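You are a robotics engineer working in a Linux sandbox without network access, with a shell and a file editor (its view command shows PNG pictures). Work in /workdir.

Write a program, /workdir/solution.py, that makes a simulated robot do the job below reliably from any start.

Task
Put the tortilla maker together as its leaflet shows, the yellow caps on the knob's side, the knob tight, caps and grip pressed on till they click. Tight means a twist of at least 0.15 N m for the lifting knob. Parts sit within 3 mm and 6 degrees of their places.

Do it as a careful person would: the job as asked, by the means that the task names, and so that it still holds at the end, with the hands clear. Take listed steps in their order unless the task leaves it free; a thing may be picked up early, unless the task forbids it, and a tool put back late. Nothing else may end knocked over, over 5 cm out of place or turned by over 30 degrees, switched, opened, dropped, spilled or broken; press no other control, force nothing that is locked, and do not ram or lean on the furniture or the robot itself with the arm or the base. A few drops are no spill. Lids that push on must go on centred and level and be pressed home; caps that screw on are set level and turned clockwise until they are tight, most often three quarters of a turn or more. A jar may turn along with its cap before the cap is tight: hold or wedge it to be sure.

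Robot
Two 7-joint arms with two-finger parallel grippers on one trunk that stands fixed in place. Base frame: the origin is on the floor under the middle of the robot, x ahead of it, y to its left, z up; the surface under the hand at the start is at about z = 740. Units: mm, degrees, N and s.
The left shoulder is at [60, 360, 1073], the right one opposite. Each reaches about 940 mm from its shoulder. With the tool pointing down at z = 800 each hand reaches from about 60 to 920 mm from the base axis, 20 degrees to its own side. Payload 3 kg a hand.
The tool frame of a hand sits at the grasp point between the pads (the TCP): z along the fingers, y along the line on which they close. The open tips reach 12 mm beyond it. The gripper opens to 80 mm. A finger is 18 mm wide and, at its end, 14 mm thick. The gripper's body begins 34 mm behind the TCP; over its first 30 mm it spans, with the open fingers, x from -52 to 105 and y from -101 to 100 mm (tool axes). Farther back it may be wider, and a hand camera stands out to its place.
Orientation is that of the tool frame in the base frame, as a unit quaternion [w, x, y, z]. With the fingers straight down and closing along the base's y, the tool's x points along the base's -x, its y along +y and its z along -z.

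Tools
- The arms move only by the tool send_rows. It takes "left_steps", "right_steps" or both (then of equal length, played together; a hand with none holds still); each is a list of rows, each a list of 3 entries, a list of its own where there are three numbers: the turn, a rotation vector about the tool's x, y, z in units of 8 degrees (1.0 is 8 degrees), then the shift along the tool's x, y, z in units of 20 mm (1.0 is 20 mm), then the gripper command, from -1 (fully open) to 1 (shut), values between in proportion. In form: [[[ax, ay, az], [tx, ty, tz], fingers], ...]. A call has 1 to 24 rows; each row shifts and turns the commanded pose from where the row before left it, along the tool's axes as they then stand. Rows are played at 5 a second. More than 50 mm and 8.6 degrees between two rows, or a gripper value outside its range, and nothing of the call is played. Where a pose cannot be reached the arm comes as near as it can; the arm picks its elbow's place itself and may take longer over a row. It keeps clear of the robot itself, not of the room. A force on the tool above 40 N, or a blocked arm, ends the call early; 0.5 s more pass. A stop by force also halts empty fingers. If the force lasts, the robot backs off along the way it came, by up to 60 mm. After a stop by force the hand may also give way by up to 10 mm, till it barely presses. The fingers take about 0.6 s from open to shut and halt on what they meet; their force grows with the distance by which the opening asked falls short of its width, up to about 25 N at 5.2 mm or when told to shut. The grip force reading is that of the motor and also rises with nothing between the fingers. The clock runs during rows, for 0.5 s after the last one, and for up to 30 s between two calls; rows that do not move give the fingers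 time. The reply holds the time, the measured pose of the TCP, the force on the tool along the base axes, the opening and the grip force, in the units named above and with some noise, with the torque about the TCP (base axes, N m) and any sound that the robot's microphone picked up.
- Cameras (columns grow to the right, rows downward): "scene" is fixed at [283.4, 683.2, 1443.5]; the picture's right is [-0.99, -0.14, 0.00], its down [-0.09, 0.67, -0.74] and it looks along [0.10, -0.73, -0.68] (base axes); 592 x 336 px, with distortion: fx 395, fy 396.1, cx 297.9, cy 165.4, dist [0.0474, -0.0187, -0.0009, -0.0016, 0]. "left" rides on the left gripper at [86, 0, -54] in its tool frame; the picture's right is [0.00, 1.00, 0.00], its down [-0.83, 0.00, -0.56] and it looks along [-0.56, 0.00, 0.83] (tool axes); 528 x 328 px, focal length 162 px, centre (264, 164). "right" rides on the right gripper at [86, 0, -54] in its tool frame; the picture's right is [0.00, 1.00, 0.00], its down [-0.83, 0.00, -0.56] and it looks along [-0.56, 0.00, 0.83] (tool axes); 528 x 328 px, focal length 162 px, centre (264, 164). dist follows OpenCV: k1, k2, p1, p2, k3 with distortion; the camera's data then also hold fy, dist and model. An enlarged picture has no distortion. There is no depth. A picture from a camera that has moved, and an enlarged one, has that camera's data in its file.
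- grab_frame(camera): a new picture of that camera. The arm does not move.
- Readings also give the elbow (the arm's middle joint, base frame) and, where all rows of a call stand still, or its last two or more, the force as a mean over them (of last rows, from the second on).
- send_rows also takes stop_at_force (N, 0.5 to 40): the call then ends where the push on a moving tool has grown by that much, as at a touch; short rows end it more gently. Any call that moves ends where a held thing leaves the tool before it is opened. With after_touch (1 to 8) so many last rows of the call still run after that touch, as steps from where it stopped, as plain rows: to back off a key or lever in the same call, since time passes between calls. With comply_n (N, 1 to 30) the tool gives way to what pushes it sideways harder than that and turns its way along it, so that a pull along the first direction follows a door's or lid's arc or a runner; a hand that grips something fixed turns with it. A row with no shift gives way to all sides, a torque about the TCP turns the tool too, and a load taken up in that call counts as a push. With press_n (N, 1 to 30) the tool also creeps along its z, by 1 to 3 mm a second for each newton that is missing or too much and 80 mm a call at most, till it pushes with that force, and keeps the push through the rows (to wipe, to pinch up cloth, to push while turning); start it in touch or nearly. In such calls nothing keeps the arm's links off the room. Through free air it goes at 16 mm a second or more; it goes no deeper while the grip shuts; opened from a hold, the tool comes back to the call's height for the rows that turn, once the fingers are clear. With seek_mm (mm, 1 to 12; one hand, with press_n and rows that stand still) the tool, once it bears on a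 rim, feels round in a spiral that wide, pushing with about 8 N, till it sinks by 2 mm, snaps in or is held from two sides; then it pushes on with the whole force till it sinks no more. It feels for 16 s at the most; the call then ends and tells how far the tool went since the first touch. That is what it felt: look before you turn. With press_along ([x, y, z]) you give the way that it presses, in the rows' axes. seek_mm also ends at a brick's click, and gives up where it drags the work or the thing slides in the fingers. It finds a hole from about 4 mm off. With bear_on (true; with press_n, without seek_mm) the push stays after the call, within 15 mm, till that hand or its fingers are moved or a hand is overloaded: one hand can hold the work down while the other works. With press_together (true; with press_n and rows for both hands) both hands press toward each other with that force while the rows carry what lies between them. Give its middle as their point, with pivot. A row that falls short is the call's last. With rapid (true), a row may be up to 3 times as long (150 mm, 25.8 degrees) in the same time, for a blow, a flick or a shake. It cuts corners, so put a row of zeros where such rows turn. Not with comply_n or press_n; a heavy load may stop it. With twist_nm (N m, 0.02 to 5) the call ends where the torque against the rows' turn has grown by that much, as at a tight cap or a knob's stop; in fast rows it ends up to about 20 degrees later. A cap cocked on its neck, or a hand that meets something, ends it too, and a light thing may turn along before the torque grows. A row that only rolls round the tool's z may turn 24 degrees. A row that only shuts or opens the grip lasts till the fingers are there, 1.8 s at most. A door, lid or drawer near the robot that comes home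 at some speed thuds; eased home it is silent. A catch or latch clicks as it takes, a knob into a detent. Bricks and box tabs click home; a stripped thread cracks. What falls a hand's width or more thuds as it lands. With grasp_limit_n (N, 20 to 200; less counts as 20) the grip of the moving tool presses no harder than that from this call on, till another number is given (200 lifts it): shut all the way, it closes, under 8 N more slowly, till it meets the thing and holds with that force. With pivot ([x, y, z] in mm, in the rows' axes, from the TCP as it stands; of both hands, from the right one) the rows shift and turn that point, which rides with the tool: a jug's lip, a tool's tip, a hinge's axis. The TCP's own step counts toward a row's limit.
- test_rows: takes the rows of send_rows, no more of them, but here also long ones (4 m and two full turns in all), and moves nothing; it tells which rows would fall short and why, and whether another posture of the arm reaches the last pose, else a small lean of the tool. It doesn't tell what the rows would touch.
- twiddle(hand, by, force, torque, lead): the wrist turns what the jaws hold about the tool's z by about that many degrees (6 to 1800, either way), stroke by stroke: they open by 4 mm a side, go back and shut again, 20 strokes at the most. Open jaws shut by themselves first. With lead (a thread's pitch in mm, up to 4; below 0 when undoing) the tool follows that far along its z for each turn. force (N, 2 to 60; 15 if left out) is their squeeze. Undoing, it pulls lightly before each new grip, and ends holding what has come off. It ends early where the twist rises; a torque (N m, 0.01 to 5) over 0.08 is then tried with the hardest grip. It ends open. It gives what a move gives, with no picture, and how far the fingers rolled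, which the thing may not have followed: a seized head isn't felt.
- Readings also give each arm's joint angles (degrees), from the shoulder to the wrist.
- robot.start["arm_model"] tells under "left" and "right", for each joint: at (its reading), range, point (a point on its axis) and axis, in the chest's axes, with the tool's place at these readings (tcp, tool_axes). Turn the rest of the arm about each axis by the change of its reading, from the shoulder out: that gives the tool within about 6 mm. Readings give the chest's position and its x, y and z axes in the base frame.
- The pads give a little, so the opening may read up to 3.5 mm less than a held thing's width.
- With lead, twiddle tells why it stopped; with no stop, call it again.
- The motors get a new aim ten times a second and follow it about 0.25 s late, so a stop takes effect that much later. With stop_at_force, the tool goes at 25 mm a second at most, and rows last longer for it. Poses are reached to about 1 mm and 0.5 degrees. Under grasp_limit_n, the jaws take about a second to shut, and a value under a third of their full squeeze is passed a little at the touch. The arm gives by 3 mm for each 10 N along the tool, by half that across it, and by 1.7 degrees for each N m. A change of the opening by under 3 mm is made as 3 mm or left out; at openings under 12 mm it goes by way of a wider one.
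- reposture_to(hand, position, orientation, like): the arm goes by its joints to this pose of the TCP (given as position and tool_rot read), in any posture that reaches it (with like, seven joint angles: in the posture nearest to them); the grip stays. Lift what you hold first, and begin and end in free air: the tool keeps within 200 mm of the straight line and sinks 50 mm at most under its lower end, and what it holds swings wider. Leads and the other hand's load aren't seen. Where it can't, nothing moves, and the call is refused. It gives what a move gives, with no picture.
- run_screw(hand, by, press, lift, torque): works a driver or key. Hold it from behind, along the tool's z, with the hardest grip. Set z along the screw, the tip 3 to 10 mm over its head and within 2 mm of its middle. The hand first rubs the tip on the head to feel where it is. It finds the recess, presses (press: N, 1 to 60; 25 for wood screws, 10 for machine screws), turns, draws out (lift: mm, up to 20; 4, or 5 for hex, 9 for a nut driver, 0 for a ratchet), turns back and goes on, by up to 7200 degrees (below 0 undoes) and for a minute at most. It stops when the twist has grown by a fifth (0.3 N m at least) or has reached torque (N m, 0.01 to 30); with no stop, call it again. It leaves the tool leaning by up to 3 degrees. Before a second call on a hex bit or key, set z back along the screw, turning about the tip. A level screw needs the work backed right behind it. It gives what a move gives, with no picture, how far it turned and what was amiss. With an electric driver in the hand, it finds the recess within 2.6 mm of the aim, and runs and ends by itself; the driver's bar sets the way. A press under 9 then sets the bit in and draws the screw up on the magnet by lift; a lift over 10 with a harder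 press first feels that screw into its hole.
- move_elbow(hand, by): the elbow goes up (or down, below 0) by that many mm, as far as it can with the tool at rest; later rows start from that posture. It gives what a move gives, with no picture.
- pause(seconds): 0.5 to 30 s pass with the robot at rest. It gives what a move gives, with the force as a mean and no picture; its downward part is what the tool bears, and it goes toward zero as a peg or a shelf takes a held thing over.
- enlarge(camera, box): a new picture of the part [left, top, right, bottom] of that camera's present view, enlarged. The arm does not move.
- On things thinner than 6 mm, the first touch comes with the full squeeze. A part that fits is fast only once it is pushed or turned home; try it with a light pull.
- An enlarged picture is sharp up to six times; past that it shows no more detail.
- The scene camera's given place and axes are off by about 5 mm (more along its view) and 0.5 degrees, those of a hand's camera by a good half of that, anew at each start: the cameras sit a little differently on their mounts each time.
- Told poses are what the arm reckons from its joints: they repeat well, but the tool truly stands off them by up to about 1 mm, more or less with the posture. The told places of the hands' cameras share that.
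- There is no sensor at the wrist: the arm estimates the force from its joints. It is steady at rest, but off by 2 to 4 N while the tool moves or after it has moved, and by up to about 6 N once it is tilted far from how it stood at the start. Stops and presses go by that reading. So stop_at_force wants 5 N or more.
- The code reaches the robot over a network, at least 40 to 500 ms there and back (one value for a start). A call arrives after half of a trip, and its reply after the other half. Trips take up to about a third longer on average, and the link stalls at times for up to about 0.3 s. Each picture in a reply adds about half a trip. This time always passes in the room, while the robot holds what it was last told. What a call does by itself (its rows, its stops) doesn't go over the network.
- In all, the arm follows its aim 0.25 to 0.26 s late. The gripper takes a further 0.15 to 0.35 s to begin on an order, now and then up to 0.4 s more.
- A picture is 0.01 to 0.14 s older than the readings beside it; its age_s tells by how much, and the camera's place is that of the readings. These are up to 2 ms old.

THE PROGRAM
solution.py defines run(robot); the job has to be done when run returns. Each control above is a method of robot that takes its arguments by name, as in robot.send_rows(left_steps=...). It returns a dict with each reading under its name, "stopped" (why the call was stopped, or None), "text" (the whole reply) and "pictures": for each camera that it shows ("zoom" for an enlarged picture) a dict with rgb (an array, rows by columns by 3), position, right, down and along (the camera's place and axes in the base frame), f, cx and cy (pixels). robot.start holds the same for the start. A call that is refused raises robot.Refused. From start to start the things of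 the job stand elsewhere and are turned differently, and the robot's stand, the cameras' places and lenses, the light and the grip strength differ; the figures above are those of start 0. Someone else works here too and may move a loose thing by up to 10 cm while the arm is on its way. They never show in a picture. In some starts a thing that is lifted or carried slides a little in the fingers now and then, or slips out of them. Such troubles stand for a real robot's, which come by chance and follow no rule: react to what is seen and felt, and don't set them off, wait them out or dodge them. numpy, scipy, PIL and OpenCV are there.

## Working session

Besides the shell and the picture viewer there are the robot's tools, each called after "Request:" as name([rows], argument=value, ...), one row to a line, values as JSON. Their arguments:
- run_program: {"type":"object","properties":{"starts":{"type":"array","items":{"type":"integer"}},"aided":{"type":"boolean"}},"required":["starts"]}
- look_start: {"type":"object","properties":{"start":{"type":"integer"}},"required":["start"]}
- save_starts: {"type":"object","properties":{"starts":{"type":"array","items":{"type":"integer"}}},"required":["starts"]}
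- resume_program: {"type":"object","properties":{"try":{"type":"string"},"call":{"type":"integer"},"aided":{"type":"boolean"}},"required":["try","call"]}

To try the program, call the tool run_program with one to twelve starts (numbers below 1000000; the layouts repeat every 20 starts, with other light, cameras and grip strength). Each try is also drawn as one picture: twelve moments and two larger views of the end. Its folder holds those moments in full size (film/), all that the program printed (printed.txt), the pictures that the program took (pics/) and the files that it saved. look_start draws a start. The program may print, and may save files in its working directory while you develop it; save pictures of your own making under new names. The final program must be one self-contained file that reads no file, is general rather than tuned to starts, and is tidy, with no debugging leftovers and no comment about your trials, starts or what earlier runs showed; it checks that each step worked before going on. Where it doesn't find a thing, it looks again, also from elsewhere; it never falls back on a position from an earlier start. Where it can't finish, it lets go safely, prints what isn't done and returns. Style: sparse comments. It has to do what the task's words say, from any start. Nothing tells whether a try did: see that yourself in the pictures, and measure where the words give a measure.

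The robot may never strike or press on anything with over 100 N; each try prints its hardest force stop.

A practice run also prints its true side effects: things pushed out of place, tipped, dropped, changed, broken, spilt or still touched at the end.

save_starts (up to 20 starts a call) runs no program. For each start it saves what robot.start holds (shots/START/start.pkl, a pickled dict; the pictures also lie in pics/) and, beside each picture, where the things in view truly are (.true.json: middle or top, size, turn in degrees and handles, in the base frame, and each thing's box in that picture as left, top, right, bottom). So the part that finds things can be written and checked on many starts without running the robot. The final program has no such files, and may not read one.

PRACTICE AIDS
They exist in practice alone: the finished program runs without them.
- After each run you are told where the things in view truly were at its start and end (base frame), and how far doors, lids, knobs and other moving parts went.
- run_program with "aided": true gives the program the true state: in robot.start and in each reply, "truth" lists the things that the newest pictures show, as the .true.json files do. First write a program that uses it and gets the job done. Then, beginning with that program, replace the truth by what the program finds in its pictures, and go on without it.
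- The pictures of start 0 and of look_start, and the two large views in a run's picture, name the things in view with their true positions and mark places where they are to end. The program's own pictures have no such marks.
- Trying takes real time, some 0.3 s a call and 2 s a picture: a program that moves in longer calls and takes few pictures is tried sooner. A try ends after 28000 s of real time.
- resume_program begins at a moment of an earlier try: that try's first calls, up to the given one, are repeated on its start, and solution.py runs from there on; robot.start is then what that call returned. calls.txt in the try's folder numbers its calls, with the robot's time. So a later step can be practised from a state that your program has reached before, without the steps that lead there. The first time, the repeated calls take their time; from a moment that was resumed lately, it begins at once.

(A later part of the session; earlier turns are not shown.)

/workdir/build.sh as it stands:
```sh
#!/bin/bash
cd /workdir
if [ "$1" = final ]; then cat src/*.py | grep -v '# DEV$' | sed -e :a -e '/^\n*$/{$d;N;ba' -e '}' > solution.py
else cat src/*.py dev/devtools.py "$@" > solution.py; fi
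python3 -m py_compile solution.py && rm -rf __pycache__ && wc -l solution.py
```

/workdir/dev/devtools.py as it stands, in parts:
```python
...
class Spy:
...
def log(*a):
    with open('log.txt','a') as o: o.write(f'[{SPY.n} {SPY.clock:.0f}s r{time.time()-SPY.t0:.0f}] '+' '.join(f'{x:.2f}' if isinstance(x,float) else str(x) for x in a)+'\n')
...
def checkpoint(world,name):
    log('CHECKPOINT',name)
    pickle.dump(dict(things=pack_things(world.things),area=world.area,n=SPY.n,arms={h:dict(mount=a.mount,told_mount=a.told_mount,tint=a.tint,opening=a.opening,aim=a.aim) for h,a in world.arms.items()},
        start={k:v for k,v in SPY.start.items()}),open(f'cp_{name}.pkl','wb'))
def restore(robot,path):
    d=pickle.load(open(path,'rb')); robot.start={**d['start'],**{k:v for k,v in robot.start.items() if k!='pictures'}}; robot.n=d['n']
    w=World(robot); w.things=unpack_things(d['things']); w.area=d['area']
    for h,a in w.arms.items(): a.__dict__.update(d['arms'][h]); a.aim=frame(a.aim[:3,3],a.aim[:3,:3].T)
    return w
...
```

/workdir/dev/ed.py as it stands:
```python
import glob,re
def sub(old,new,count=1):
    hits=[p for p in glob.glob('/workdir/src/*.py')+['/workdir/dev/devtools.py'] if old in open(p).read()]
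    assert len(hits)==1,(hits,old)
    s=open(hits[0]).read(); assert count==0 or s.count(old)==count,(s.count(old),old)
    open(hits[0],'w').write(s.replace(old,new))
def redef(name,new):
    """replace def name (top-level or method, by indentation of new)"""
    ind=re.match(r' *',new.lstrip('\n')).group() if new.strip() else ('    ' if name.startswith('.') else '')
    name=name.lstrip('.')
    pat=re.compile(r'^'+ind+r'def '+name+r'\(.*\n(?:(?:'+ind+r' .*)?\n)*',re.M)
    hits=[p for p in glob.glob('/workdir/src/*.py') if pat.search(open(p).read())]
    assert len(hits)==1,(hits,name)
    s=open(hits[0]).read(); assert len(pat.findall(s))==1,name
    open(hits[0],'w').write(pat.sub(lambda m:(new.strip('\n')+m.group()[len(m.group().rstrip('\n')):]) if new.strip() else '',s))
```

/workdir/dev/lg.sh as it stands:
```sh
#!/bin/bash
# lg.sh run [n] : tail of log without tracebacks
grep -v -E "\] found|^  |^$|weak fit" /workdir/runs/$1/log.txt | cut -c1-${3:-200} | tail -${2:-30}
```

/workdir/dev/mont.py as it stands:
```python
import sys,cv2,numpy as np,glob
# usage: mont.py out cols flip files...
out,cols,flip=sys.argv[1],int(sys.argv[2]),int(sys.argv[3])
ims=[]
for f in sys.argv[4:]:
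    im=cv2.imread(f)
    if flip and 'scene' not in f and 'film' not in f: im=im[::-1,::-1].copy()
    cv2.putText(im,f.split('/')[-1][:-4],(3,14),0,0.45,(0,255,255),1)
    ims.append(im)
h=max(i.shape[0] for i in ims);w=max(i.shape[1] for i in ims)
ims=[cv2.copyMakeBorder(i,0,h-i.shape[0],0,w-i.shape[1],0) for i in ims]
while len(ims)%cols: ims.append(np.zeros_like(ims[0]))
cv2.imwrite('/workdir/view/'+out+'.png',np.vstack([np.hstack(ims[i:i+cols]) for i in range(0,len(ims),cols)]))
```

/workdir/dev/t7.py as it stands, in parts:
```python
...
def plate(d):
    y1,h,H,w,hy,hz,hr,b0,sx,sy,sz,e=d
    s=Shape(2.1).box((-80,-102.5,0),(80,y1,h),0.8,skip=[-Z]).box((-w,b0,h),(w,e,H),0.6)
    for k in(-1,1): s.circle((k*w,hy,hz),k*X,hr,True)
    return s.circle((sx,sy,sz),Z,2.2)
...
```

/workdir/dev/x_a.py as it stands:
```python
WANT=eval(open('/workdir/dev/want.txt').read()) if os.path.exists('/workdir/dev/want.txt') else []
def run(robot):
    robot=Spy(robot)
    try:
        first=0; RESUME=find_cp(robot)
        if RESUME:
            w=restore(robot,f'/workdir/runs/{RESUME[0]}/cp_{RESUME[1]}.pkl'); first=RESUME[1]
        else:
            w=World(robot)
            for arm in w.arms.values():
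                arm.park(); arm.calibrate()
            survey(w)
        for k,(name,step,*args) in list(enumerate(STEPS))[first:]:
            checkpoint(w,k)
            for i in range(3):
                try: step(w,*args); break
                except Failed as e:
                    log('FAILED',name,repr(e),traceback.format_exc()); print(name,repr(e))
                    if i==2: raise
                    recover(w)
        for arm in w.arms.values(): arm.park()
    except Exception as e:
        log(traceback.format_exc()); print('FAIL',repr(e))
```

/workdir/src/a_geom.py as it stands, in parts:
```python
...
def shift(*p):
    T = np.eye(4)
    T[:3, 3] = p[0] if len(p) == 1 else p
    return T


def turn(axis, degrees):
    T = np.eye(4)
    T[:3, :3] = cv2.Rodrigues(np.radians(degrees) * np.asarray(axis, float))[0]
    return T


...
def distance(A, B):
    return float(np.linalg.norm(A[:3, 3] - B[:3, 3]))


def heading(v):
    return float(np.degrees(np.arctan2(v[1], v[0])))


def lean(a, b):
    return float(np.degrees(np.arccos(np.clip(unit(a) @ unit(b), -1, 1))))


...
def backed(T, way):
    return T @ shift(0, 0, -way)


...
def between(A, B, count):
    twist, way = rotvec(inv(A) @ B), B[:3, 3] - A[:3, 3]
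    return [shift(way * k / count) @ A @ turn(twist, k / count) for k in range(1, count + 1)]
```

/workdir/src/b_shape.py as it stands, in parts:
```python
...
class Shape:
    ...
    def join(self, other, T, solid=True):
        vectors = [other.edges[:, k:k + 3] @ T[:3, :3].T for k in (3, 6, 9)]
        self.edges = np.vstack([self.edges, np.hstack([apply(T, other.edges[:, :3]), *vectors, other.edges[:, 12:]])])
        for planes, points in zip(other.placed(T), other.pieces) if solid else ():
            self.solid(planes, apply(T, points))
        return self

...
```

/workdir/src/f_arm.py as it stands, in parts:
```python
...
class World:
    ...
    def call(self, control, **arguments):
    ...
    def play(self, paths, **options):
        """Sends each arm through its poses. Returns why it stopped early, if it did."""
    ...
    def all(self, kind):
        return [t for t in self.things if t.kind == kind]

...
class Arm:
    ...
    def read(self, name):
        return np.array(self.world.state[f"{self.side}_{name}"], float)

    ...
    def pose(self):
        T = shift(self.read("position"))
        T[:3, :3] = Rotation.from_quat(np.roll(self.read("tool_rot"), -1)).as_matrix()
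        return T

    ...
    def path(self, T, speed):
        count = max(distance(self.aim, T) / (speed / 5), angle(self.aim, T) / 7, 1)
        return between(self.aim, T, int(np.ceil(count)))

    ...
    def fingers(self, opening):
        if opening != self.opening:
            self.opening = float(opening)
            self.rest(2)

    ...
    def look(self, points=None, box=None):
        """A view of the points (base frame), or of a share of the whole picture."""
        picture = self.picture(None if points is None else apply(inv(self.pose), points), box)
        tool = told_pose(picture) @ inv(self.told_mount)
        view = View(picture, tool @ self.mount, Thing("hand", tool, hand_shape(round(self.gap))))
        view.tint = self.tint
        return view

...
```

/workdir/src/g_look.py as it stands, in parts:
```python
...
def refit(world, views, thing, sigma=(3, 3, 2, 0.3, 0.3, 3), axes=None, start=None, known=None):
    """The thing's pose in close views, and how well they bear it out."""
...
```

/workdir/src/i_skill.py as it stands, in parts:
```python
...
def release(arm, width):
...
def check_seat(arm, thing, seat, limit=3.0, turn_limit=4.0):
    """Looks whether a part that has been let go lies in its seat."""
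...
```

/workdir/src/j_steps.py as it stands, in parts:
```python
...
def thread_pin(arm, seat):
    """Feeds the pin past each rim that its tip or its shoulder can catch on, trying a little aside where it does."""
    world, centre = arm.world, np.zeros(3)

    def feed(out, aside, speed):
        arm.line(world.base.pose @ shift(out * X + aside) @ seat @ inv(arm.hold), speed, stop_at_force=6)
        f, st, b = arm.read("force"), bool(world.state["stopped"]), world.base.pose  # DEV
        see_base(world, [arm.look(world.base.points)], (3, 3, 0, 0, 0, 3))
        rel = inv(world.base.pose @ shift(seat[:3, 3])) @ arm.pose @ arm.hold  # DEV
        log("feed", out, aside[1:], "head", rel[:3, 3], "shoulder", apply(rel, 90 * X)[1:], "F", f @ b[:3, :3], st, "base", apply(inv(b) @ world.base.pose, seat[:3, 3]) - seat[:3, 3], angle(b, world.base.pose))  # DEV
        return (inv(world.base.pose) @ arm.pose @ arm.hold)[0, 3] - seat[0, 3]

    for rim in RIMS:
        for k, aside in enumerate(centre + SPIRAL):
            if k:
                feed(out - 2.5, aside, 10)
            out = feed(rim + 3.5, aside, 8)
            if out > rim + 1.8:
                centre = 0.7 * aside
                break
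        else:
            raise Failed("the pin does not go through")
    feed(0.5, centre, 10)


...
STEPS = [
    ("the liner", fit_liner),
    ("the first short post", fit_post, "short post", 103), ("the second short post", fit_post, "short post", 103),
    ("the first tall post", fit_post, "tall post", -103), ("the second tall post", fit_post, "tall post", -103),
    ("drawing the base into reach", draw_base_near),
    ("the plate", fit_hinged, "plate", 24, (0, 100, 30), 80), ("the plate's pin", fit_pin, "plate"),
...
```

```bash
cd /workdir && dev/lg.sh 015_start13 80 230 | head -48
```

```text
[248 0s r0] CHECKPOINT 7
[248 0s r1] take pin right [ 419.49 -310.5   753.86] 6.35 [  0. 180.   0.]
[257 284s r14] closed 16.50 38.5 [-0.1  2.5  1.8]
[267 293s r28] align pin daim [ 0.68 -8.57 -0.85] [ 0.06  0.08 -0.35] lag [ 0.06 -0.    0.  ] hold [ 6.6  -0.01  4.89] base [ 569.05 -109.3   738.47] [ -0.01   0.1  -86.51]
[272 296s r32] align pin daim [-0.65  1.13  1.1 ] [ 0.16 -0.13  0.35] lag [ 0.18 -0.43  0.15] hold [ 6.45 -0.01  4.9 ] base [ 569.47 -108.7   738.88] [  0.24   0.07 -86.18]
[277 298s r36] align pin daim [0.33 0.07 0.17] [ 0.1   0.01 -0.06] lag [0.03 0.53 0.15] hold [ 6.49 -0.02  4.88] base [ 569.65 -108.37  738.74] [  0.35   0.15 -86.23]
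[280 302s r40] feed -81.50 [0. 0.] head [-82.34   0.64  -0.18] shoulder [0.48 0.03] F [-1.66 -0.79  0.39] False base [ 0.23 -0.43  0.  ] 0.00
[282 305s r44] feed -68.80 [0. 0.] head [-69.79   0.12  -0.11] shoulder [-0.08  0.1 ] F [-2.17  0.44 -0.11] False base [-0.06  0.03 -0.  ] 0.03
[284 307s r49] feed -60.50 [0. 0.] head [-61.38  -0.24   0.24] shoulder [-0.35  0.45] F [-2.29  0.36  1.39] False base [0.1  0.24 0.  ] 0.06
[286 310s r55] feed -47.80 [0. 0.] head [-48.64  -0.05  -0.39] shoulder [-0.54 -0.18] F [-1.35 -0.71  0.19] False base [-0.07  0.31 -0.  ] 0.00
[288 313s r63] feed -29.50 [0. 0.] head [-30.76  -0.31  -0.09] shoulder [-0.19  0.11] F [-2.5  -1.54 -0.41] False base [ 0.14 -0.05  0.  ] 0.23
[290 316s r70] feed -16.80 [0. 0.] head [-18.86  -0.27  -0.13] shoulder [-0.28  0.08] F [-3.33 -0.4   0.58] False base [0.03 0.06 0.  ] 0.08
[292 317s r74] feed -21.36 [ 0.2  -0.22] head [-22.1    0.02  -0.45] shoulder [-0.28 -0.24] F [ 1.36 -2.19  0.11] False base [-0.14  0.04 -0.  ] 0.03
[294 319s r78] feed -16.80 [ 0.2  -0.22] head [-18.95  -0.19  -0.03] shoulder [-0.28  0.18] F [-1.29 -1.42 -0.  ] False base [0.24 0.07 0.  ] 0.05
[296 320s r82] feed -21.45 [-0.42  0.04] head [-22.32  -0.84  -0.45] shoulder [-0.8  -0.24] F [ 1.32 -1.39 -0.29] False base [-0.08 -0.25  0.  ] 0.01
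[298 322s r86] feed -16.80 [-0.42  0.04] head [-18.86  -0.66  -0.13] shoulder [-0.73  0.08] F [-2.58 -1.04  1.39] False base [-0.05  0.03 -0.  ] 0.07
[300 323s r90] feed -21.36 [0.41 0.32] head [-22.02  -0.01   0.05] shoulder [-0.27  0.26] F [ 0.62 -1.24  0.01] False base [-0.11 -0.11 -0.  ] 0.04
[302 325s r93] feed -16.80 [0.41 0.32] head [-18.07  -0.57  -0.02] shoulder [-0.88  0.19] F [-1.48  0.5   1.59] False base [0.25 0.5  0.  ] 0.03
[304 328s r100] feed 0.50 [0.29 0.22] head [-0.26  0.08 -0.03] shoulder [-0.03  0.18] F [-2.25 -2.05  2.59] False base [-0.04 -0.2   0.  ] 0.13
[310 332s r106] check pin 0.98 [-0.27 -0.33 -0.08] [ 0.05  0.14 -0.13]
[310 332s r106] CHECKPOINT 8
[310 332s r120] take knob right [ 471.79 -514.78  750.92] 7.53 [155.88  90.    -0.  ]
[319 358s r135] closed 26.90 38.8 [-0.9  0.4  2.4]
[328 365s r147] align knob daim [  0.58   0.18 -12.94] [-0.56  0.23  0.1 ] lag [ 0.13  0.13 -0.41] hold [-0.37 -0.04 25.44] base [ 570.12 -108.51  739.42] [  0.16  -0.08 -86.3 ]
[333 368s r152] align knob daim [-0.84 -0.08 -0.12] [ 0.1  -0.05 -0.05] lag [-0.05  0.15  0.13] hold [-0.34 -0.04 25.4 ] base [ 570.23 -108.52  739.65] [  0.23  -0.14 -86.33]
[335 372s r158]   > send_rows stopped in row 8 (right hand): the force on the tool changed by as much as was asked;  now lies on the row's line, as far along as
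[335 372s r158] advance [ -0.  -0. -17.] moved [ -0.6  -0.3 -10.3] left 6.70 [-0.9  0.   1. ] True
[336 379s r177] stroke 120 [  -0.1    -0.9  -120.16] [ 522.4 -165.   814.8] [0.16 0.16 0.15] [ 0.7 -3.5  2.1]
[340 393s r200] stroke 110 [   0.04   -0.08 -110.04] [ 522.6 -165.1  813.2] [ 0.04  0.02 -0.09] [ 0.5 -0.3  4.6]
[344 406s r219] stroke 110 [  -0.03   -0.75 -110.12] [ 523.4 -165.4  811.7] [-0.21  0.27  0.03] [-1.7  1.7  3.3]
[348 420s r240] stroke 110 [   0.13   -0.42 -109.88] [ 523.8 -164.8  810.8] [ 0.03 -0.06  0.09] [-1.1  1.9  2.6]
[352 434s r269] stroke 110 [   0.32   -0.42 -109.93] [ 524.3 -163.4  810.3] [-0.08  0.01 -0.06] [-2.7  1.8  3.2]
[356 448s r294] stroke 110 [   0.32   -0.16 -109.88] [ 524.6 -164.   809.4] [-0.16 -0.02  0.24] [2.4 2.  2.3]
[360 463s r328] stroke 110 [   0.39   -1.06 -110.28] [ 523.8 -162.8  807.8] [-0.12  0.06 -0.02] [-0.2  3.5  3. ]
[364 476s r349] stroke 100 [   0.3   -0.3 -100. ] [ 522.7 -161.3  806.4] [-0.04  0.11 -0.04] [-1.4  2.6  2.5]
[368 488s r369] stroke 90 [  0.11  -0.8  -89.81] [ 523.8 -163.3  805.4] [-0.1   0.67  0.09] [1.3 2.  1.6]
[372 499s r388] stroke 70 [  0.17  -0.28 -70.19] [ 522.6 -161.8  803.9] [-0.18 -0.09 -0.03] [-2.6  3.9  6.9]
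[381 507s r398] check knob 0.89 [0.79 0.96 3.75] [-0.1  -0.27  1.18]
[381 507s r398] FAILED the knob Failed('the knob is not in its place') Traceback (most recent call last):
<run_path>.Failed: the knob is not in its place
[435 550s r527] take knob right [ 523.56 -167.63  798.68] 7.62 [  0. 180.   0.]
[443 591s r553] closed 26.70 38.7 [-0.3 -0.6  0.9]
[452 600s r578] align knob daim [  9.02   3.11 -11.6 ] [-11.62  16.63   3.31] lag [ 0.02 -0.1  -0.39] hold [-7.08  0.59 25.23] base [ 569.36 -107.29  739.2 ] [  0.02  -0.14 -87.01]
[457 603s r589] align knob daim [ 5.38  0.34 -0.05] [-4.31  4.54  2.48] lag [0.6  0.4  3.11] hold [-8.33  0.7  24.3 ] base [ 568.96 -108.1   739.23] [ -0.11  -0.15 -87.06]
[462 605s r599] align knob daim [ 4.94 -1.95  0.76] [-0.97  3.87  2.66] lag [-0.18 -0.25  1.16] hold [-9.41  0.79 23.77] base [ 569.12 -108.07  739.71] [ -0.03  -0.04 -86.96]
[467 608s r610] align knob daim [4.24 2.49 0.12] [-1.78  3.17  2.15] lag [-0.02  0.5   1.41] hold [-10.47   0.73  23.29] base [ 569.05 -107.69  739.46] [  0.09  -0.01 -86.95]
[468 610s r614] FAILED the knob Failed('the knob does not hold still') Traceback (most recent call last):
<run_path>.Failed: the knob does not hold still
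```

```bash
cd /workdir && grep -n -E "^(33[3-7]|8[5-9]) " runs/015_start13/calls.txt; head -c 700 shots/0/pics/*left*.true.json | tr -d ' \n'; echo; grep -A22 "^#372 " runs/015_start13/raw.txt | grep -v "^left" | cut -c1-400
cat > dev/x_knob.py <<'E'
def run(robot):
    robot=Spy(robot)
    try:
        w=restore(robot,'/workdir/runs/015_start13/cp_8.pkl'); robot.n=335
        arm=w.arms['right']; arm.aim=arm.pose; arm.opening=0
        knob=w.all('knob')[0]; plate=w.all('plate')[0]
        knob.pose=plate.pose@shift(55,-51,25.5)
        def tr(*a):
            v=arm.look(knob.points)
            T,s=refit(w,[v],knob,(1,1,2,0,0,0))
            t=[x for x in robot.truths[-1] if 'knob' in str(x)]
            log(*a,arm.pose[:3,3],heading(arm.pose[:3,0]),arm.read('wrist_torque'),arm.read('force'),arm.gap,T[:3,3],str(t)[:150])
        tr('start')
        top=arm.aim
        for k in range(30):
            rows=[]
            if k:
                arm.opening=36; rows+=arm.rows([arm.aim]); rows+=arm.rows(between(arm.aim,top,5)) if distance(arm.aim,top)<1e-3 and lean(arm.aim[:3,2],top[:3,2])<1e-2 else arm.rows(between(arm.aim,top,15))
                top=backed(top,-0.25); rows+=arm.rows([top]); arm.opening=0; rows+=arm.rows([arm.aim]*2)
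                w.call('send_rows',right_steps=rows)
            t0=arm.read('wrist_torque')
            st=w.play({arm:between(arm.aim,arm.aim@turn(Z,110),10)},twist_nm=0.25)
            tr('stroke',k,bool(st),t0)
            if st:
                for i in range(4):
                    w.play({arm:between(arm.aim,arm.aim@turn(Z,3),2)}); tr('more')
                break
        arm.fingers(36); w.play({arm:arm.path(top@turn(Z,55),50)}); tr('open')
        for by in (-50,30,90,360):
            r=w.call('twiddle',hand='right',by=by,torque=0.3,lead=0.8*np.sign(by)); tr('twiddle',by); log(' | '.join(l for l in r['text'].split('\n') if l and not re.match(r'(left_|right_|chest|clock|.* joints allow)',l)))
    except Exception as e:
        log(traceback.format_exc()); print('FAIL',repr(e))
E
./build.sh dev/x_knob.py
```

```text
85:85 83.8 s send_rows
86:86 85.8 s send_rows
87:87 87.5 s send_rows
88:88 88.7 s send_rows
89:89 89.8 s send_rows
333:333 368.7 s enlarge
334:334 370.0 s send_rows
335:335 372.3 s send_rows
336:336 379.1 s send_rows
337:337 380.6 s send_rows
{"time_s":0.0,"things":[{"name":"tortillamakerbase","centre":[455.0,-65.0,752.0],"size":[170.0,250.0,24.0],"yaw":-90.0,"tilt":0,"foot_top_z":[740.0,764.0],"box":[109,0,242,151]},{"name":"pressliner","centre":[485.0,-307.0,751.0],"size":[168.0,140.0,22.0],"yaw":86.0,"tilt":0,"foot_top_z":[740.0,762.0],"box":[11,63,126,138]},{"name":"shortpresspost","centre":[302.0,307.0,773.0],"size":[20.0,30.0,66.0],"yaw":173.0,"tilt":0,"foot_top_z":[740.0,806.0]},{"name":"shortpresspost","centre":[275.0,-84.0,773.0],"size":[20.0,30.0,66.0],"yaw":129.0,"tilt":0,"foot_top_z":[740.0,806.0]},{"name":"tallpresspost","cent
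#372 send_rows {'press_n': 4, 'twist_nm': 0.3}
clock: 498.6
right_position: [522.6, -161.8, 803.9]
right_tool_rot: [-0.001, 0.546, 0.838, 0.0]
right_force: [-2.6, 3.9, 6.9]
right_wrist_torque: [-0.18, -0.09, -0.03]
right_finger_gap: 27.6
right_grasp_force: 39.0
right_joint angles: [36.0, 22.4, -11.4, 135.7, 11.4, 22.8, 81.1]
right_elbow: [228.0, -258.2, 1334.0]
right joints allow a turn about the tool's z of: [70.0, -340.0]
chest position: [-0.1, 0.2, 1072.8]
chest axes: [[1.0, 0.0, 0.0001], [0.0, 1.0, -0.0001], [-0.0001, 0.0001, 1.0]]
#373 send_rows {}
clock: 500.5
1760 solution.py
```

Request:
resume_program(try="015_start13", call=335, aided=true)

```text
start 13: the program ran to its end; ended at 518 s after 58 calls; force stops 0; side effects: tortilla tall0 is still touched; picture: runs/016_start13/film.png
truly, at the start (base frame, mm): tortilla maker base middle [570.0, -109.0, 752.0], turned -86.0 degrees; press liner middle [672.0, -357.0, 751.0], turned -173.0 degrees; short press post middle [396.0, -201.0, 773.0], turned 90.0 degrees; short press post middle [363.0, 20.0, 773.0], turned 53.0 degrees; tall press post middle [370.0, 88.0, 785.0], turned 15.0 degrees; tall press post middle [454.0, 257.0, 785.0], turned 114.0 degrees; pressing plate middle [643.0, 108.0, 762.0], turned -90.0 degrees; press lever middle [635.0, 269.0, 751.0], turned -102.0 degrees; hinge pin middle [420.0, -311.0, 755.0], turned 4.0 degrees; hinge pin middle [460.0, -308.0, 755.0], turned 4.0 degrees; lifting knob middle [472.0, -515.0, 754.0], turned 169.0 degrees; pin cap middle [425.0, -401.0, 755.0], turned 4.0 degrees; pin cap middle [465.0, -399.0, 755.0], turned 4.0 degrees; lever grip middle [503.0, -344.0, 759.0], turned 4.0 degrees; post holder middle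 [430.0, 97.0, 750.0], turned -90.0 degrees; pin rest middle [464.0, -347.0, 747.0], turned -86.0 degrees
truly, at the end (base frame, mm): tortilla maker base middle [559.0, -111.0, 752.0], turned -87.0 degrees; press liner middle [560.0, -125.0, 771.0], turned -86.0 degrees; short press post middle [663.0, -131.0, 781.0], turned 93.0 degrees; short press post middle [660.0, -79.0, 781.0], turned -86.0 degrees; tall press post middle [456.0, -144.0, 794.0], turned -87.0 degrees; tall press post middle [455.0, -91.0, 793.0], turned 93.0 degrees; pressing plate middle [575.0, -106.0, 786.0], turned -89.0 degrees; press lever middle [635.0, 269.0, 751.0], turned -102.0 degrees; hinge pin middle [662.0, -102.0, 797.0], turned 1.0 degrees; hinge pin middle [460.0, -308.0, 755.0], turned -176.0 degrees; lifting knob middle [510.0, -163.0, 800.0], turned -145.0 degrees; pin cap middle [425.0, -402.0, 755.0], turned 4.0 degrees; pin cap middle [465.0, -399.0, 755.0], turned 4.0 degrees; pin rest middle [464.0, -347.0, 747.0], turned -86.0 degrees; post holder middle [430.0, 97.0, 750.0], turned -90.0 degrees; red tape gun middle [555.0, 467.0, 769.0], turned 5.0 degrees
```

```bash
cd /workdir && cat runs/016_start13/log.txt | sed "s/'name': 'lifting knob', //; s/'size': \[28.0, 28.0, 28.0\], //; s/'foot_top.*//" | cut -c1-260 | grep -v weak
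```

```text
[336 0s r2] start [ 521.9 -166.7  815.1] -146.03 [ 0.03 -0.05  0.04] [-0.9  0.   1. ] 26.90 [ 522.28 -166.72  789.7 ] [{'centre': [522.0, -166.0, 804.0], 'yaw': -59.0, 'tilt': 0, 
[338 376s r13] stroke 0 False [ 0.03 -0.05  0.04] [ 522.3 -166.3  814.8] 104.22 [0.02 0.04 0.01] [-0.6  0.5  3.5] 26.90 [ 522.49 -166.68  788.89] [{'centre': [522.0, -167.0, 804.0], 'yaw': -169.0, 'tilt': 0, 
[341 384s r31] stroke 1 False [0.16 0.2  0.  ] [ 522.  -166.7  814.8] 103.97 [-0.12  0.13  0.03] [1.3 1.7 0.1] 26.80 [ 521.79 -166.42  788.61] [{'centre': [522.0, -166.0, 803.0], 'yaw': 81.0, 'tilt': 0, 
[344 391s r49] stroke 2 False [-0.05  0.07  0.03] [ 522.1 -166.7  814.7] 103.81 [-0.13  0.05 -0.1 ] [-0.9  1.2  1.2] 26.70 [ 522.03 -166.6   788.28] [{'centre': [522.0, -167.0, 803.0], 'yaw': -29.0, 'tilt': 0, 
[347 399s r69] stroke 3 False [ 0.04  0.03 -0.11] [ 521.9 -166.4  814.3] 103.90 [ 0.18 -0.07 -0.06] [-0.3 -1.4 -0.4] 26.70 [ 521.7  -166.3   788.05] [{'centre': [522.0, -166.0, 803.0], 'yaw': -139.0, 'tilt': 0, 
[350 405s r87] stroke 4 False [-0.1   0.1   0.01] [ 522.  -166.5  814.1] 104.06 [-0.03 -0.13 -0.11] [-0.7  0.4  0.6] 26.70 [ 522.15 -166.45  788.03] [{'centre': [522.0, -167.0, 803.0], 'yaw': 111.0, 'tilt': 0, 
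[353 412s r106] stroke 5 False [-0.1  -0.09  0.03] [ 522.  -166.7  813.8] 103.81 [-0.01 -0.07 -0.13] [-1.1  0.1  0.1] 26.50 [ 521.99 -166.47  787.44] [{'centre': [522.0, -167.0, 802.0], 'yaw': 1.0, 'tilt': 0, 
[356 419s r121] stroke 6 False [-0.06  0.19 -0.08] [ 522.1 -166.9  813.7] 103.81 [-0.23  0.    0.03] [-0.1  1.   1.1] 26.50 [ 522.14 -166.81  787.16] [{'centre': [522.0, -167.0, 802.0], 'yaw': -110.0, 'tilt': 0, 
[359 426s r135] stroke 7 False [0.19 0.09 0.  ] [ 522.  -167.1  813.5] 103.81 [-0.03  0.   -0.11] [ 0.1 -0.1  1.1] 26.70 [ 521.96 -166.49  786.83] [{'centre': [522.0, -167.0, 802.0], 'yaw': 140.0, 'tilt': 0, 
[362 432s r149] stroke 8 False [0.2  0.   0.02] [ 521.9 -166.7  813.4] 103.81 [-0.03  0.11 -0.1 ] [0.2 0.9 0.5] 26.70 [ 521.9  -166.43  786.77] [{'centre': [522.0, -167.0, 801.0], 'yaw': 30.0, 'tilt': 0, 
[365 439s r162] stroke 9 False [0.09 0.1  0.04] [ 522.  -167.   813.2] 103.81 [-0.06  0.11  0.09] [ 0.4 -0.3 -0.6] 26.70 [ 521.8  -166.66  786.43] [{'centre': [522.0, -167.0, 801.0], 'yaw': -81.0, 'tilt': 0, 
[368 446s r176] stroke 10 False [ 0.05 -0.07  0.01] [ 522.2 -167.1  812.9] 103.81 [-0.09  0.18  0.1 ] [ 2.  -0.9  0.8] 26.70 [ 521.91 -166.54  785.97] [{'centre': [522.0, -167.0, 801.0], 'yaw': 169.0, 'tilt': 0, 
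[371 453s r190] stroke 11 False [ 0.16  0.05 -0.07] [ 522.1 -166.9  812.8] 103.97 [-0.03  0.19 -0.01] [0.8 0.1 0.6] 26.70 [ 521.68 -166.5   785.67] [{'centre': [522.0, -167.0, 800.0], 'yaw': 59.0, 'tilt': 0, 
[373 461s r203]   > send_rows stopped in row 10 (right hand): the torque grew by the amount asked;  is now the measured one
[374 461s r204] stroke 12 True [ 0.01 -0.04 -0.1 ] [ 522.2 -166.8  811.8] 123.95 [ 0.08 -0.02 -0.01] [ 0.1 -1.   0.8] 26.70 [ 521.68 -166.5   785.28] [{'centre': [522.0, -167.0, 800.0], 'yaw': -31.0, 'tilt': 0, 
[376 462s r207] more [ 522.2 -166.8  811.8] 120.92 [-0.11  0.09 -0.01] [ 0.8 -0.2  1.6] 26.70 [ 521.81 -166.52  785.4 ] [{'centre': [522.0, -167.0, 800.0], 'yaw': -34.0, 'tilt': 0, 
[378 464s r210] more [ 522.2 -166.8  811.8] 117.74 [-0.17  0.13 -0.06] [1.  1.3 2. ] 26.70 [ 521.79 -166.44  785.46] [{'centre': [522.0, -167.0, 800.0], 'yaw': -37.0, 'tilt': 0, 
[380 466s r215] more [ 522.2 -166.8  811.8] 114.75 [-0.22  0.28 -0.02] [2.  1.4 1.5] 26.70 [ 521.85 -166.51  785.57] [{'centre': [522.0, -167.0, 800.0], 'yaw': -40.0, 'tilt': 0, 
[382 467s r218] more [ 522.2 -166.8  811.9] 111.86 [-0.17  0.16 -0.01] [0.8 1.  0.4] 26.70 [ 521.79 -166.62  785.58] [{'centre': [522.0, -167.0, 800.0], 'yaw': -43.0, 'tilt': 0, 
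[385 471s r222] open [ 522.3 -166.7  812.7] 158.68 [-0.08  0.17  0.03] [ 1.7  1.  -0.2] 36.70 [ 522.37 -166.67  785.29] [{'centre': [522.0, -167.0, 800.0], 'yaw': -43.0, 'tilt': 0, 
[386 478s r233]   > twiddle fingers rolled: -50.0 | strokes: 1
[387 478s r234] twiddle -50 [ 522.3 -166.6  812.9] -151.18 [-0.05 -0.04  0.  ] [0.2 0.6 1.9] 42.10 [ 521.98 -166.74  785.67] [{'centre': [522.0, -167.0, 800.0], 'yaw': 7.0, 'tilt': 0, 
[387 478s r234] fingers rolled: -50.0 | strokes: 1
[388 484s r244]   > twiddle fingers rolled: 30.0 | strokes: 1
[389 484s r245] twiddle 30 [ 522.4 -166.8  812.8] 178.97 [-0.15 -0.09 -0.02] [-0.3  2.1 -1.1] 42.10 [ 521.65 -166.78  785.59] [{'centre': [522.0, -167.0, 800.0], 'yaw': -22.0, 'tilt': 0, 
[389 484s r245] fingers rolled: 30.0 | strokes: 1
[390 492s r259]   > twiddle fingers rolled: 90.0 | strokes: 2
[391 492s r259] twiddle 90 [ 522.  -167.1  812.6] 88.87 [0.01 0.07 0.02] [ 1.2 -0.3  1.6] 42.10 [ 521.92 -166.58  785.27] [{'centre': [522.0, -167.0, 800.0], 'yaw': -113.0, 'tilt': 0, 
[391 492s r259] fingers rolled: 90.0 | strokes: 2
[392 517s r304]   > twiddle stopped: the force on the tool changed by as much as was asked;  is now the measured one | fingers rolled: 30.0 | strokes: 1
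[393 517s r305] twiddle 360 [ 523.3 -167.2  830.2] -121.85 [ 0.23  0.23 -0.16] [ 3.6 -0.1  2.9] 79.70 [ 516.89 -163.25  785.5 ] [{'centre': [510.0, -163.0, 800.0], 'yaw': -145.0, 'tilt': 0, 
[393 517s r305] stopped: the force on the tool changed by as much as was asked; the commanded pose is now the measured one | fingers rolled: 30.0 | strokes: 1
```

```bash
cd /workdir
cat > dev/x_knob.py <<'E'
def run(robot):
    robot=Spy(robot)
    try:
        w=restore(robot,'/workdir/runs/015_start13/cp_8.pkl'); robot.n=335
        arm=w.arms['right']; arm.aim=arm.pose; arm.opening=0
        knob=w.all('knob')[0]; plate=w.all('plate')[0]
        knob.pose=plate.pose@shift(55,-51,25.5)
        def tr(*a):
            v=arm.look(plate.points)
            t=[(x['centre'],x['yaw']) for x in robot.truths[-1] if x['name'].split()[-1] in ('knob','plate','base')]
            log(*a,arm.pose[:3,3],heading(arm.pose[:3,0]),arm.read('wrist_torque')[2],arm.read('force'),str(t).replace('.0',''))
        tr('start')
        top=arm.aim
        for k in range(30):
            rows=[]
            if k:
                top=backed(top,-0.3)
                arm.opening=36; rows+=arm.rows([arm.aim]); rows+=arm.rows(between(arm.aim,arm.aim@turn(Z,-110),5))
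                rows+=arm.rows([top]); arm.opening=0; rows+=arm.rows([arm.aim])
                w.call('send_rows',right_steps=rows)
            t0=arm.read('wrist_torque')[2]
            st=w.play({arm:between(arm.aim,arm.aim@turn(Z,110),5 if k<15 else 20)},twist_nm=0.4)
            tr('stroke',k,bool(st),t0)
            if st:
                for i in range(8):
                    w.play({arm:between(arm.aim,arm.aim@turn(Z,2),2)}); tr('more')
                break
        knob.pose=plate.pose@shift(55,-51,20)
        release(arm,28); check_seat(arm,knob,shift(55,-51,44))
        for k,(name,step,*args) in list(enumerate(STEPS))[9:]:
            checkpoint(w,k); step(w,*args)
    except Exception as e:
        log(traceback.format_exc()); print('FAIL',repr(e))
E
cd dev; python3 - <<'E'
from ed import *
sub("feed(rim + 3.5, aside, 8)","feed(rim + 5, aside, 10)")
sub("if out > rim + 1.8:","if out > rim + 1.5:")
E
cd ..; ./build.sh dev/x_knob.py
```

```text
1761 solution.py
```

Request:
resume_program(try="015_start13", call=335, aided=true)

```text
start 13: the program ran to its end; ended at 543 s after 119 calls; force stops 0; side effects: none; picture: runs/017_start13/film.png
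truly, at the start (base frame, mm): tortilla maker base middle [570.0, -109.0, 752.0], turned -86.0 degrees; press liner middle [672.0, -357.0, 751.0], turned -173.0 degrees; short press post middle [396.0, -201.0, 773.0], turned 90.0 degrees; short press post middle [363.0, 20.0, 773.0], turned 53.0 degrees; tall press post middle [370.0, 88.0, 785.0], turned 15.0 degrees; tall press post middle [454.0, 257.0, 785.0], turned 114.0 degrees; pressing plate middle [643.0, 108.0, 762.0], turned -90.0 degrees; press lever middle [635.0, 269.0, 751.0], turned -102.0 degrees; hinge pin middle [420.0, -311.0, 755.0], turned 4.0 degrees; hinge pin middle [460.0, -308.0, 755.0], turned 4.0 degrees; lifting knob middle [472.0, -515.0, 754.0], turned 169.0 degrees; pin cap middle [425.0, -401.0, 755.0], turned 4.0 degrees; pin cap middle [465.0, -399.0, 755.0], turned 4.0 degrees; lever grip middle [503.0, -344.0, 759.0], turned 4.0 degrees; post holder middle [430.0, 97.0, 750.0], turned -90.0 degrees; pin rest middle [464.0, -347.0, 747.0], turned -86.0 degrees
truly, at the end (base frame, mm): tortilla maker base middle [570.0, -109.0, 752.0], turned -86.0 degrees; press liner middle [570.0, -123.0, 771.0], turned -86.0 degrees; short press post middle [674.0, -129.0, 782.0], turned 94.0 degrees; short press post middle [671.0, -76.0, 781.0], turned -86.0 degrees; tall press post middle [468.0, -141.0, 793.0], turned -87.0 degrees; tall press post middle [465.0, -89.0, 793.0], turned 94.0 degrees; pressing plate middle [584.0, -108.0, 786.0], turned -87.0 degrees; press lever middle [587.0, -108.0, 820.0], turned -87.0 degrees; hinge pin middle [672.0, -99.0, 797.0], turned -2.0 degrees; hinge pin middle [460.0, -308.0, 755.0], turned -176.0 degrees; lifting knob middle [521.0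, -166.0, 798.0], turned -60.0 degrees; pin cap middle [425.0, -402.0, 755.0], turned 4.0 degrees; pin cap middle [465.0, -399.0, 755.0], turned 4.0 degrees; lever grip middle [503.0, -344.0, 759.0], turned 4.0 degrees; post holder middle [430.0, 97.0, 750.0], turned -90.0 degrees; pin rest middle [464.0, -347.0, 747.0], turned -86.0 degrees
FAIL Failed('the lever is not in its place')
```

```bash
cd /workdir && cat runs/017_start13/log.txt | cut -c1-230 | grep -v weak | tail -n +12
```

```text
[368 427s r120] stroke 10 False 0.03 [ 522.  -167.2  812.2] 103.49 0.04 [ 0.4 -4.   0.3] [([570, -109, 752], -86), ([584, -108, 786], -87), ([521, -167, 801], 169)]
[371 432s r131] stroke 11 False 0.12 [ 521.9 -167.2  812.2] 103.65 -0.08 [ 0.2 -3.6  0.2] [([570, -109, 752], -86), ([584, -108, 786], -87), ([521, -167, 800], 59)]
[374 437s r142] stroke 12 False -0.01 [ 522. -167.  811.] 103.90 0.13 [ 2.1 -0.5 -0.3] [([570, -109, 752], -86), ([584, -108, 787], -87), ([521, -167, 800], -51)]
[377 443s r152] stroke 13 False 0.09 [ 522.  -166.9  810.7] 103.81 0.01 [ 2.  -3.   0.7] [([570, -109, 752], -86), ([584, -108, 787], -87), ([521, -167, 800], -161)]
[380 448s r163] stroke 14 False 0.10 [ 522.1 -166.9  810.6] 103.81 0.16 [1.1 1.  1. ] [([570, -109, 752], -86), ([584, -108, 787], -87), ([522, -167, 800], 89)]
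[383 457s r183] stroke 15 False 0.04 [ 522.  -167.   810.2] 104.13 -0.15 [-0.5 -0.7  1.6] [([570, -109, 752], -86), ([584, -108, 787], -87), ([522, -167, 799], -22)]
[386 466s r201] stroke 16 False 0.03 [ 521.8 -166.8  810.9] 103.97 -0.07 [0.9 0.5 4.6] [([570, -109, 752], -86), ([584, -108, 786], -87), ([521, -167, 799], -132)]
[389 475s r222] stroke 17 False 0.01 [ 522.  -167.1  810.1] 103.90 0.02 [-0.6  0.9  0.4] [([570, -109, 752], -86), ([584, -108, 787], -87), ([522, -167, 799], 118)]
[392 483s r245] stroke 18 False 0.03 [ 521.9 -167.2  809.9] 103.90 -0.06 [-0.7  2.  -0.5] [([570, -109, 752], -86), ([584, -108, 786], -87), ([521, -167, 798], 8)]
[394 490s r259]   > send_rows stopped in row 13 (right hand): the torque grew by the amount asked;  is now the measured one
[395 490s r260] stroke 19 True 0.05 [ 521.8 -166.6  810.5] 146.28 -0.10 [1.3 0.3 0.6] [([570, -109, 752], -86), ([584, -108, 786], -87), ([521, -167, 798], -59)]
[397 492s r264] more [ 521.7 -166.5  810.5] 145.31 0.38 [ 0.6 -0.4 -0.7] [([570, -109, 752], -86), ([584, -108, 786], -87), ([521, -166, 798], -60)]
[399 493s r268] more [ 521.8 -166.2  810.5] 143.64 0.54 [-0.8  0.7  0.9] [([570, -109, 752], -86), ([584, -108, 786], -87), ([521, -166, 798], -60)]
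[401 494s r272] more [ 521.9 -166.3  810.5] 141.57 0.44 [ 0.9 -1.4  0.6] [([570, -109, 752], -86), ([584, -108, 786], -87), ([521, -166, 798], -60)]
[403 495s r277] more [ 521.6 -166.2  810.5] 139.40 0.32 [1.2 3.4 2.3] [([570, -109, 752], -86), ([584, -108, 786], -87), ([521, -166, 798], -60)]
[405 497s r281] more [ 521.9 -166.4  810.5] 137.44 0.34 [ 0.7 -0.7  2.4] [([570, -109, 752], -86), ([584, -108, 786], -87), ([521, -166, 798], -60)]
[407 498s r286] more [ 521.8 -166.3  810.5] 134.97 0.23 [2.1 0.3 0.9] [([570, -109, 752], -86), ([584, -108, 786], -87), ([521, -166, 798], -60)]
[409 499s r291] more [ 521.7 -166.2  810.5] 133.23 0.33 [1.3 0.3 1.1] [([570, -109, 752], -86), ([584, -108, 786], -87), ([521, -166, 798], -60)]
[411 500s r297] more [ 521.9 -166.3  810.5] 131.48 0.37 [2.2 1.1 1.7] [([570, -109, 752], -86), ([584, -108, 786], -87), ([521, -166, 798], -60)]
[417 505s r304] check knob 0.88 [-1.38 -1.01  0.68] [-0.18  0.21  2.08]
[417 505s r304] CHECKPOINT 9
[417 505s r305] take lever left [635.8  269.3  750.36] 3.57 [127.28 127.28  -0.  ]
[425 520s r316] closed 30.00 39.2 [ 1.  -0.6  0.9]
[435 528s r328] align lever daim [ 0.19  0.62 -8.54] [ 0.23 -0.19  0.09] lag [-0.35 -0.06 -0.25] hold [-5.07 -0.02 15.14] base [ 569.91 -108.08  739.04] [  0.16   0.18 -86.32]
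[440 530s r332] align lever daim [ 0.    0.37 -0.03] [-0.01  0.1   0.03] lag [ 0.06  0.22 -0.4 ] hold [-5.05  0.01 15.08] base [ 569.84 -107.75  739.07] [  0.12   0.2  -86.35]
[442 534s r336] advance [ -0.  -0. -29.] moved [ -0.1   0.2 -28.7] left 0.30 [0.5 0.4 0.3] False
[446 534s r340] align lever daim [-0.26 -0.07 -0.05] [ 0.06 -0.05 -0.16] lag [-0.05 -0.05  0.23] hold [-5.06 -0.01 15.04] base [ 569.62 -107.81  739.06] [  0.17   0.23 -86.45]
[448 538s r344] advance [-0. -0. -8.] moved [ 0.3 -0.3 -6.2] left 1.80 [ 0.2 -1.1  2.7] False
[454 543s r352] check lever 0.96 [-0.06  2.45  0.01] [-0.26 -0.49 -0.13]
[454 543s r352] Traceback (most recent call last):
  File "solution.py", line 1759, in run
    checkpoint(w,k); step(w,*args)
                     ~~~~^^^^^^^^^
  File "solution.py", line 1509, in fit_hinged
    check_seat(arm, thing, seat, 2, 2)
    ~~~~~~~~~~^^^^^^^^^^^^^^^^^^^^^^^^
  File "solution.py", line 1421, in check_seat
    raise Failed(f"the {thing.kind} is not in its place")
<run_path>.Failed: the lever is not in its place
```

```bash
cd /workdir
ls runs/017_start13/fit_04[2-5]*; python3 dev/mont.py b 3 0 runs/017_start13/fit_042*lever* runs/017_start13/fit_0454*;  python3 dev/mont.py a 1 0  runs/017_start13/fit_0446*; python3 dev/mont.py a 1 0 view/b.png view/a.png
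```

```text
runs/017_start13/fit_0422_003_lever.jpg
runs/017_start13/fit_0422_004_lever.jpg
runs/017_start13/fit_0422_005_lever.jpg
runs/017_start13/fit_0428_006_lever.jpg
runs/017_start13/fit_0435_007_lever.jpg
runs/017_start13/fit_0435_008_base.jpg
runs/017_start13/fit_0440_009_lever.jpg
runs/017_start13/fit_0440_010_base.jpg
runs/017_start13/fit_0446_011_lever.jpg
runs/017_start13/fit_0446_012_base.jpg
runs/017_start13/fit_0454_013_base.jpg
runs/017_start13/fit_0454_014_lever.jpg
```

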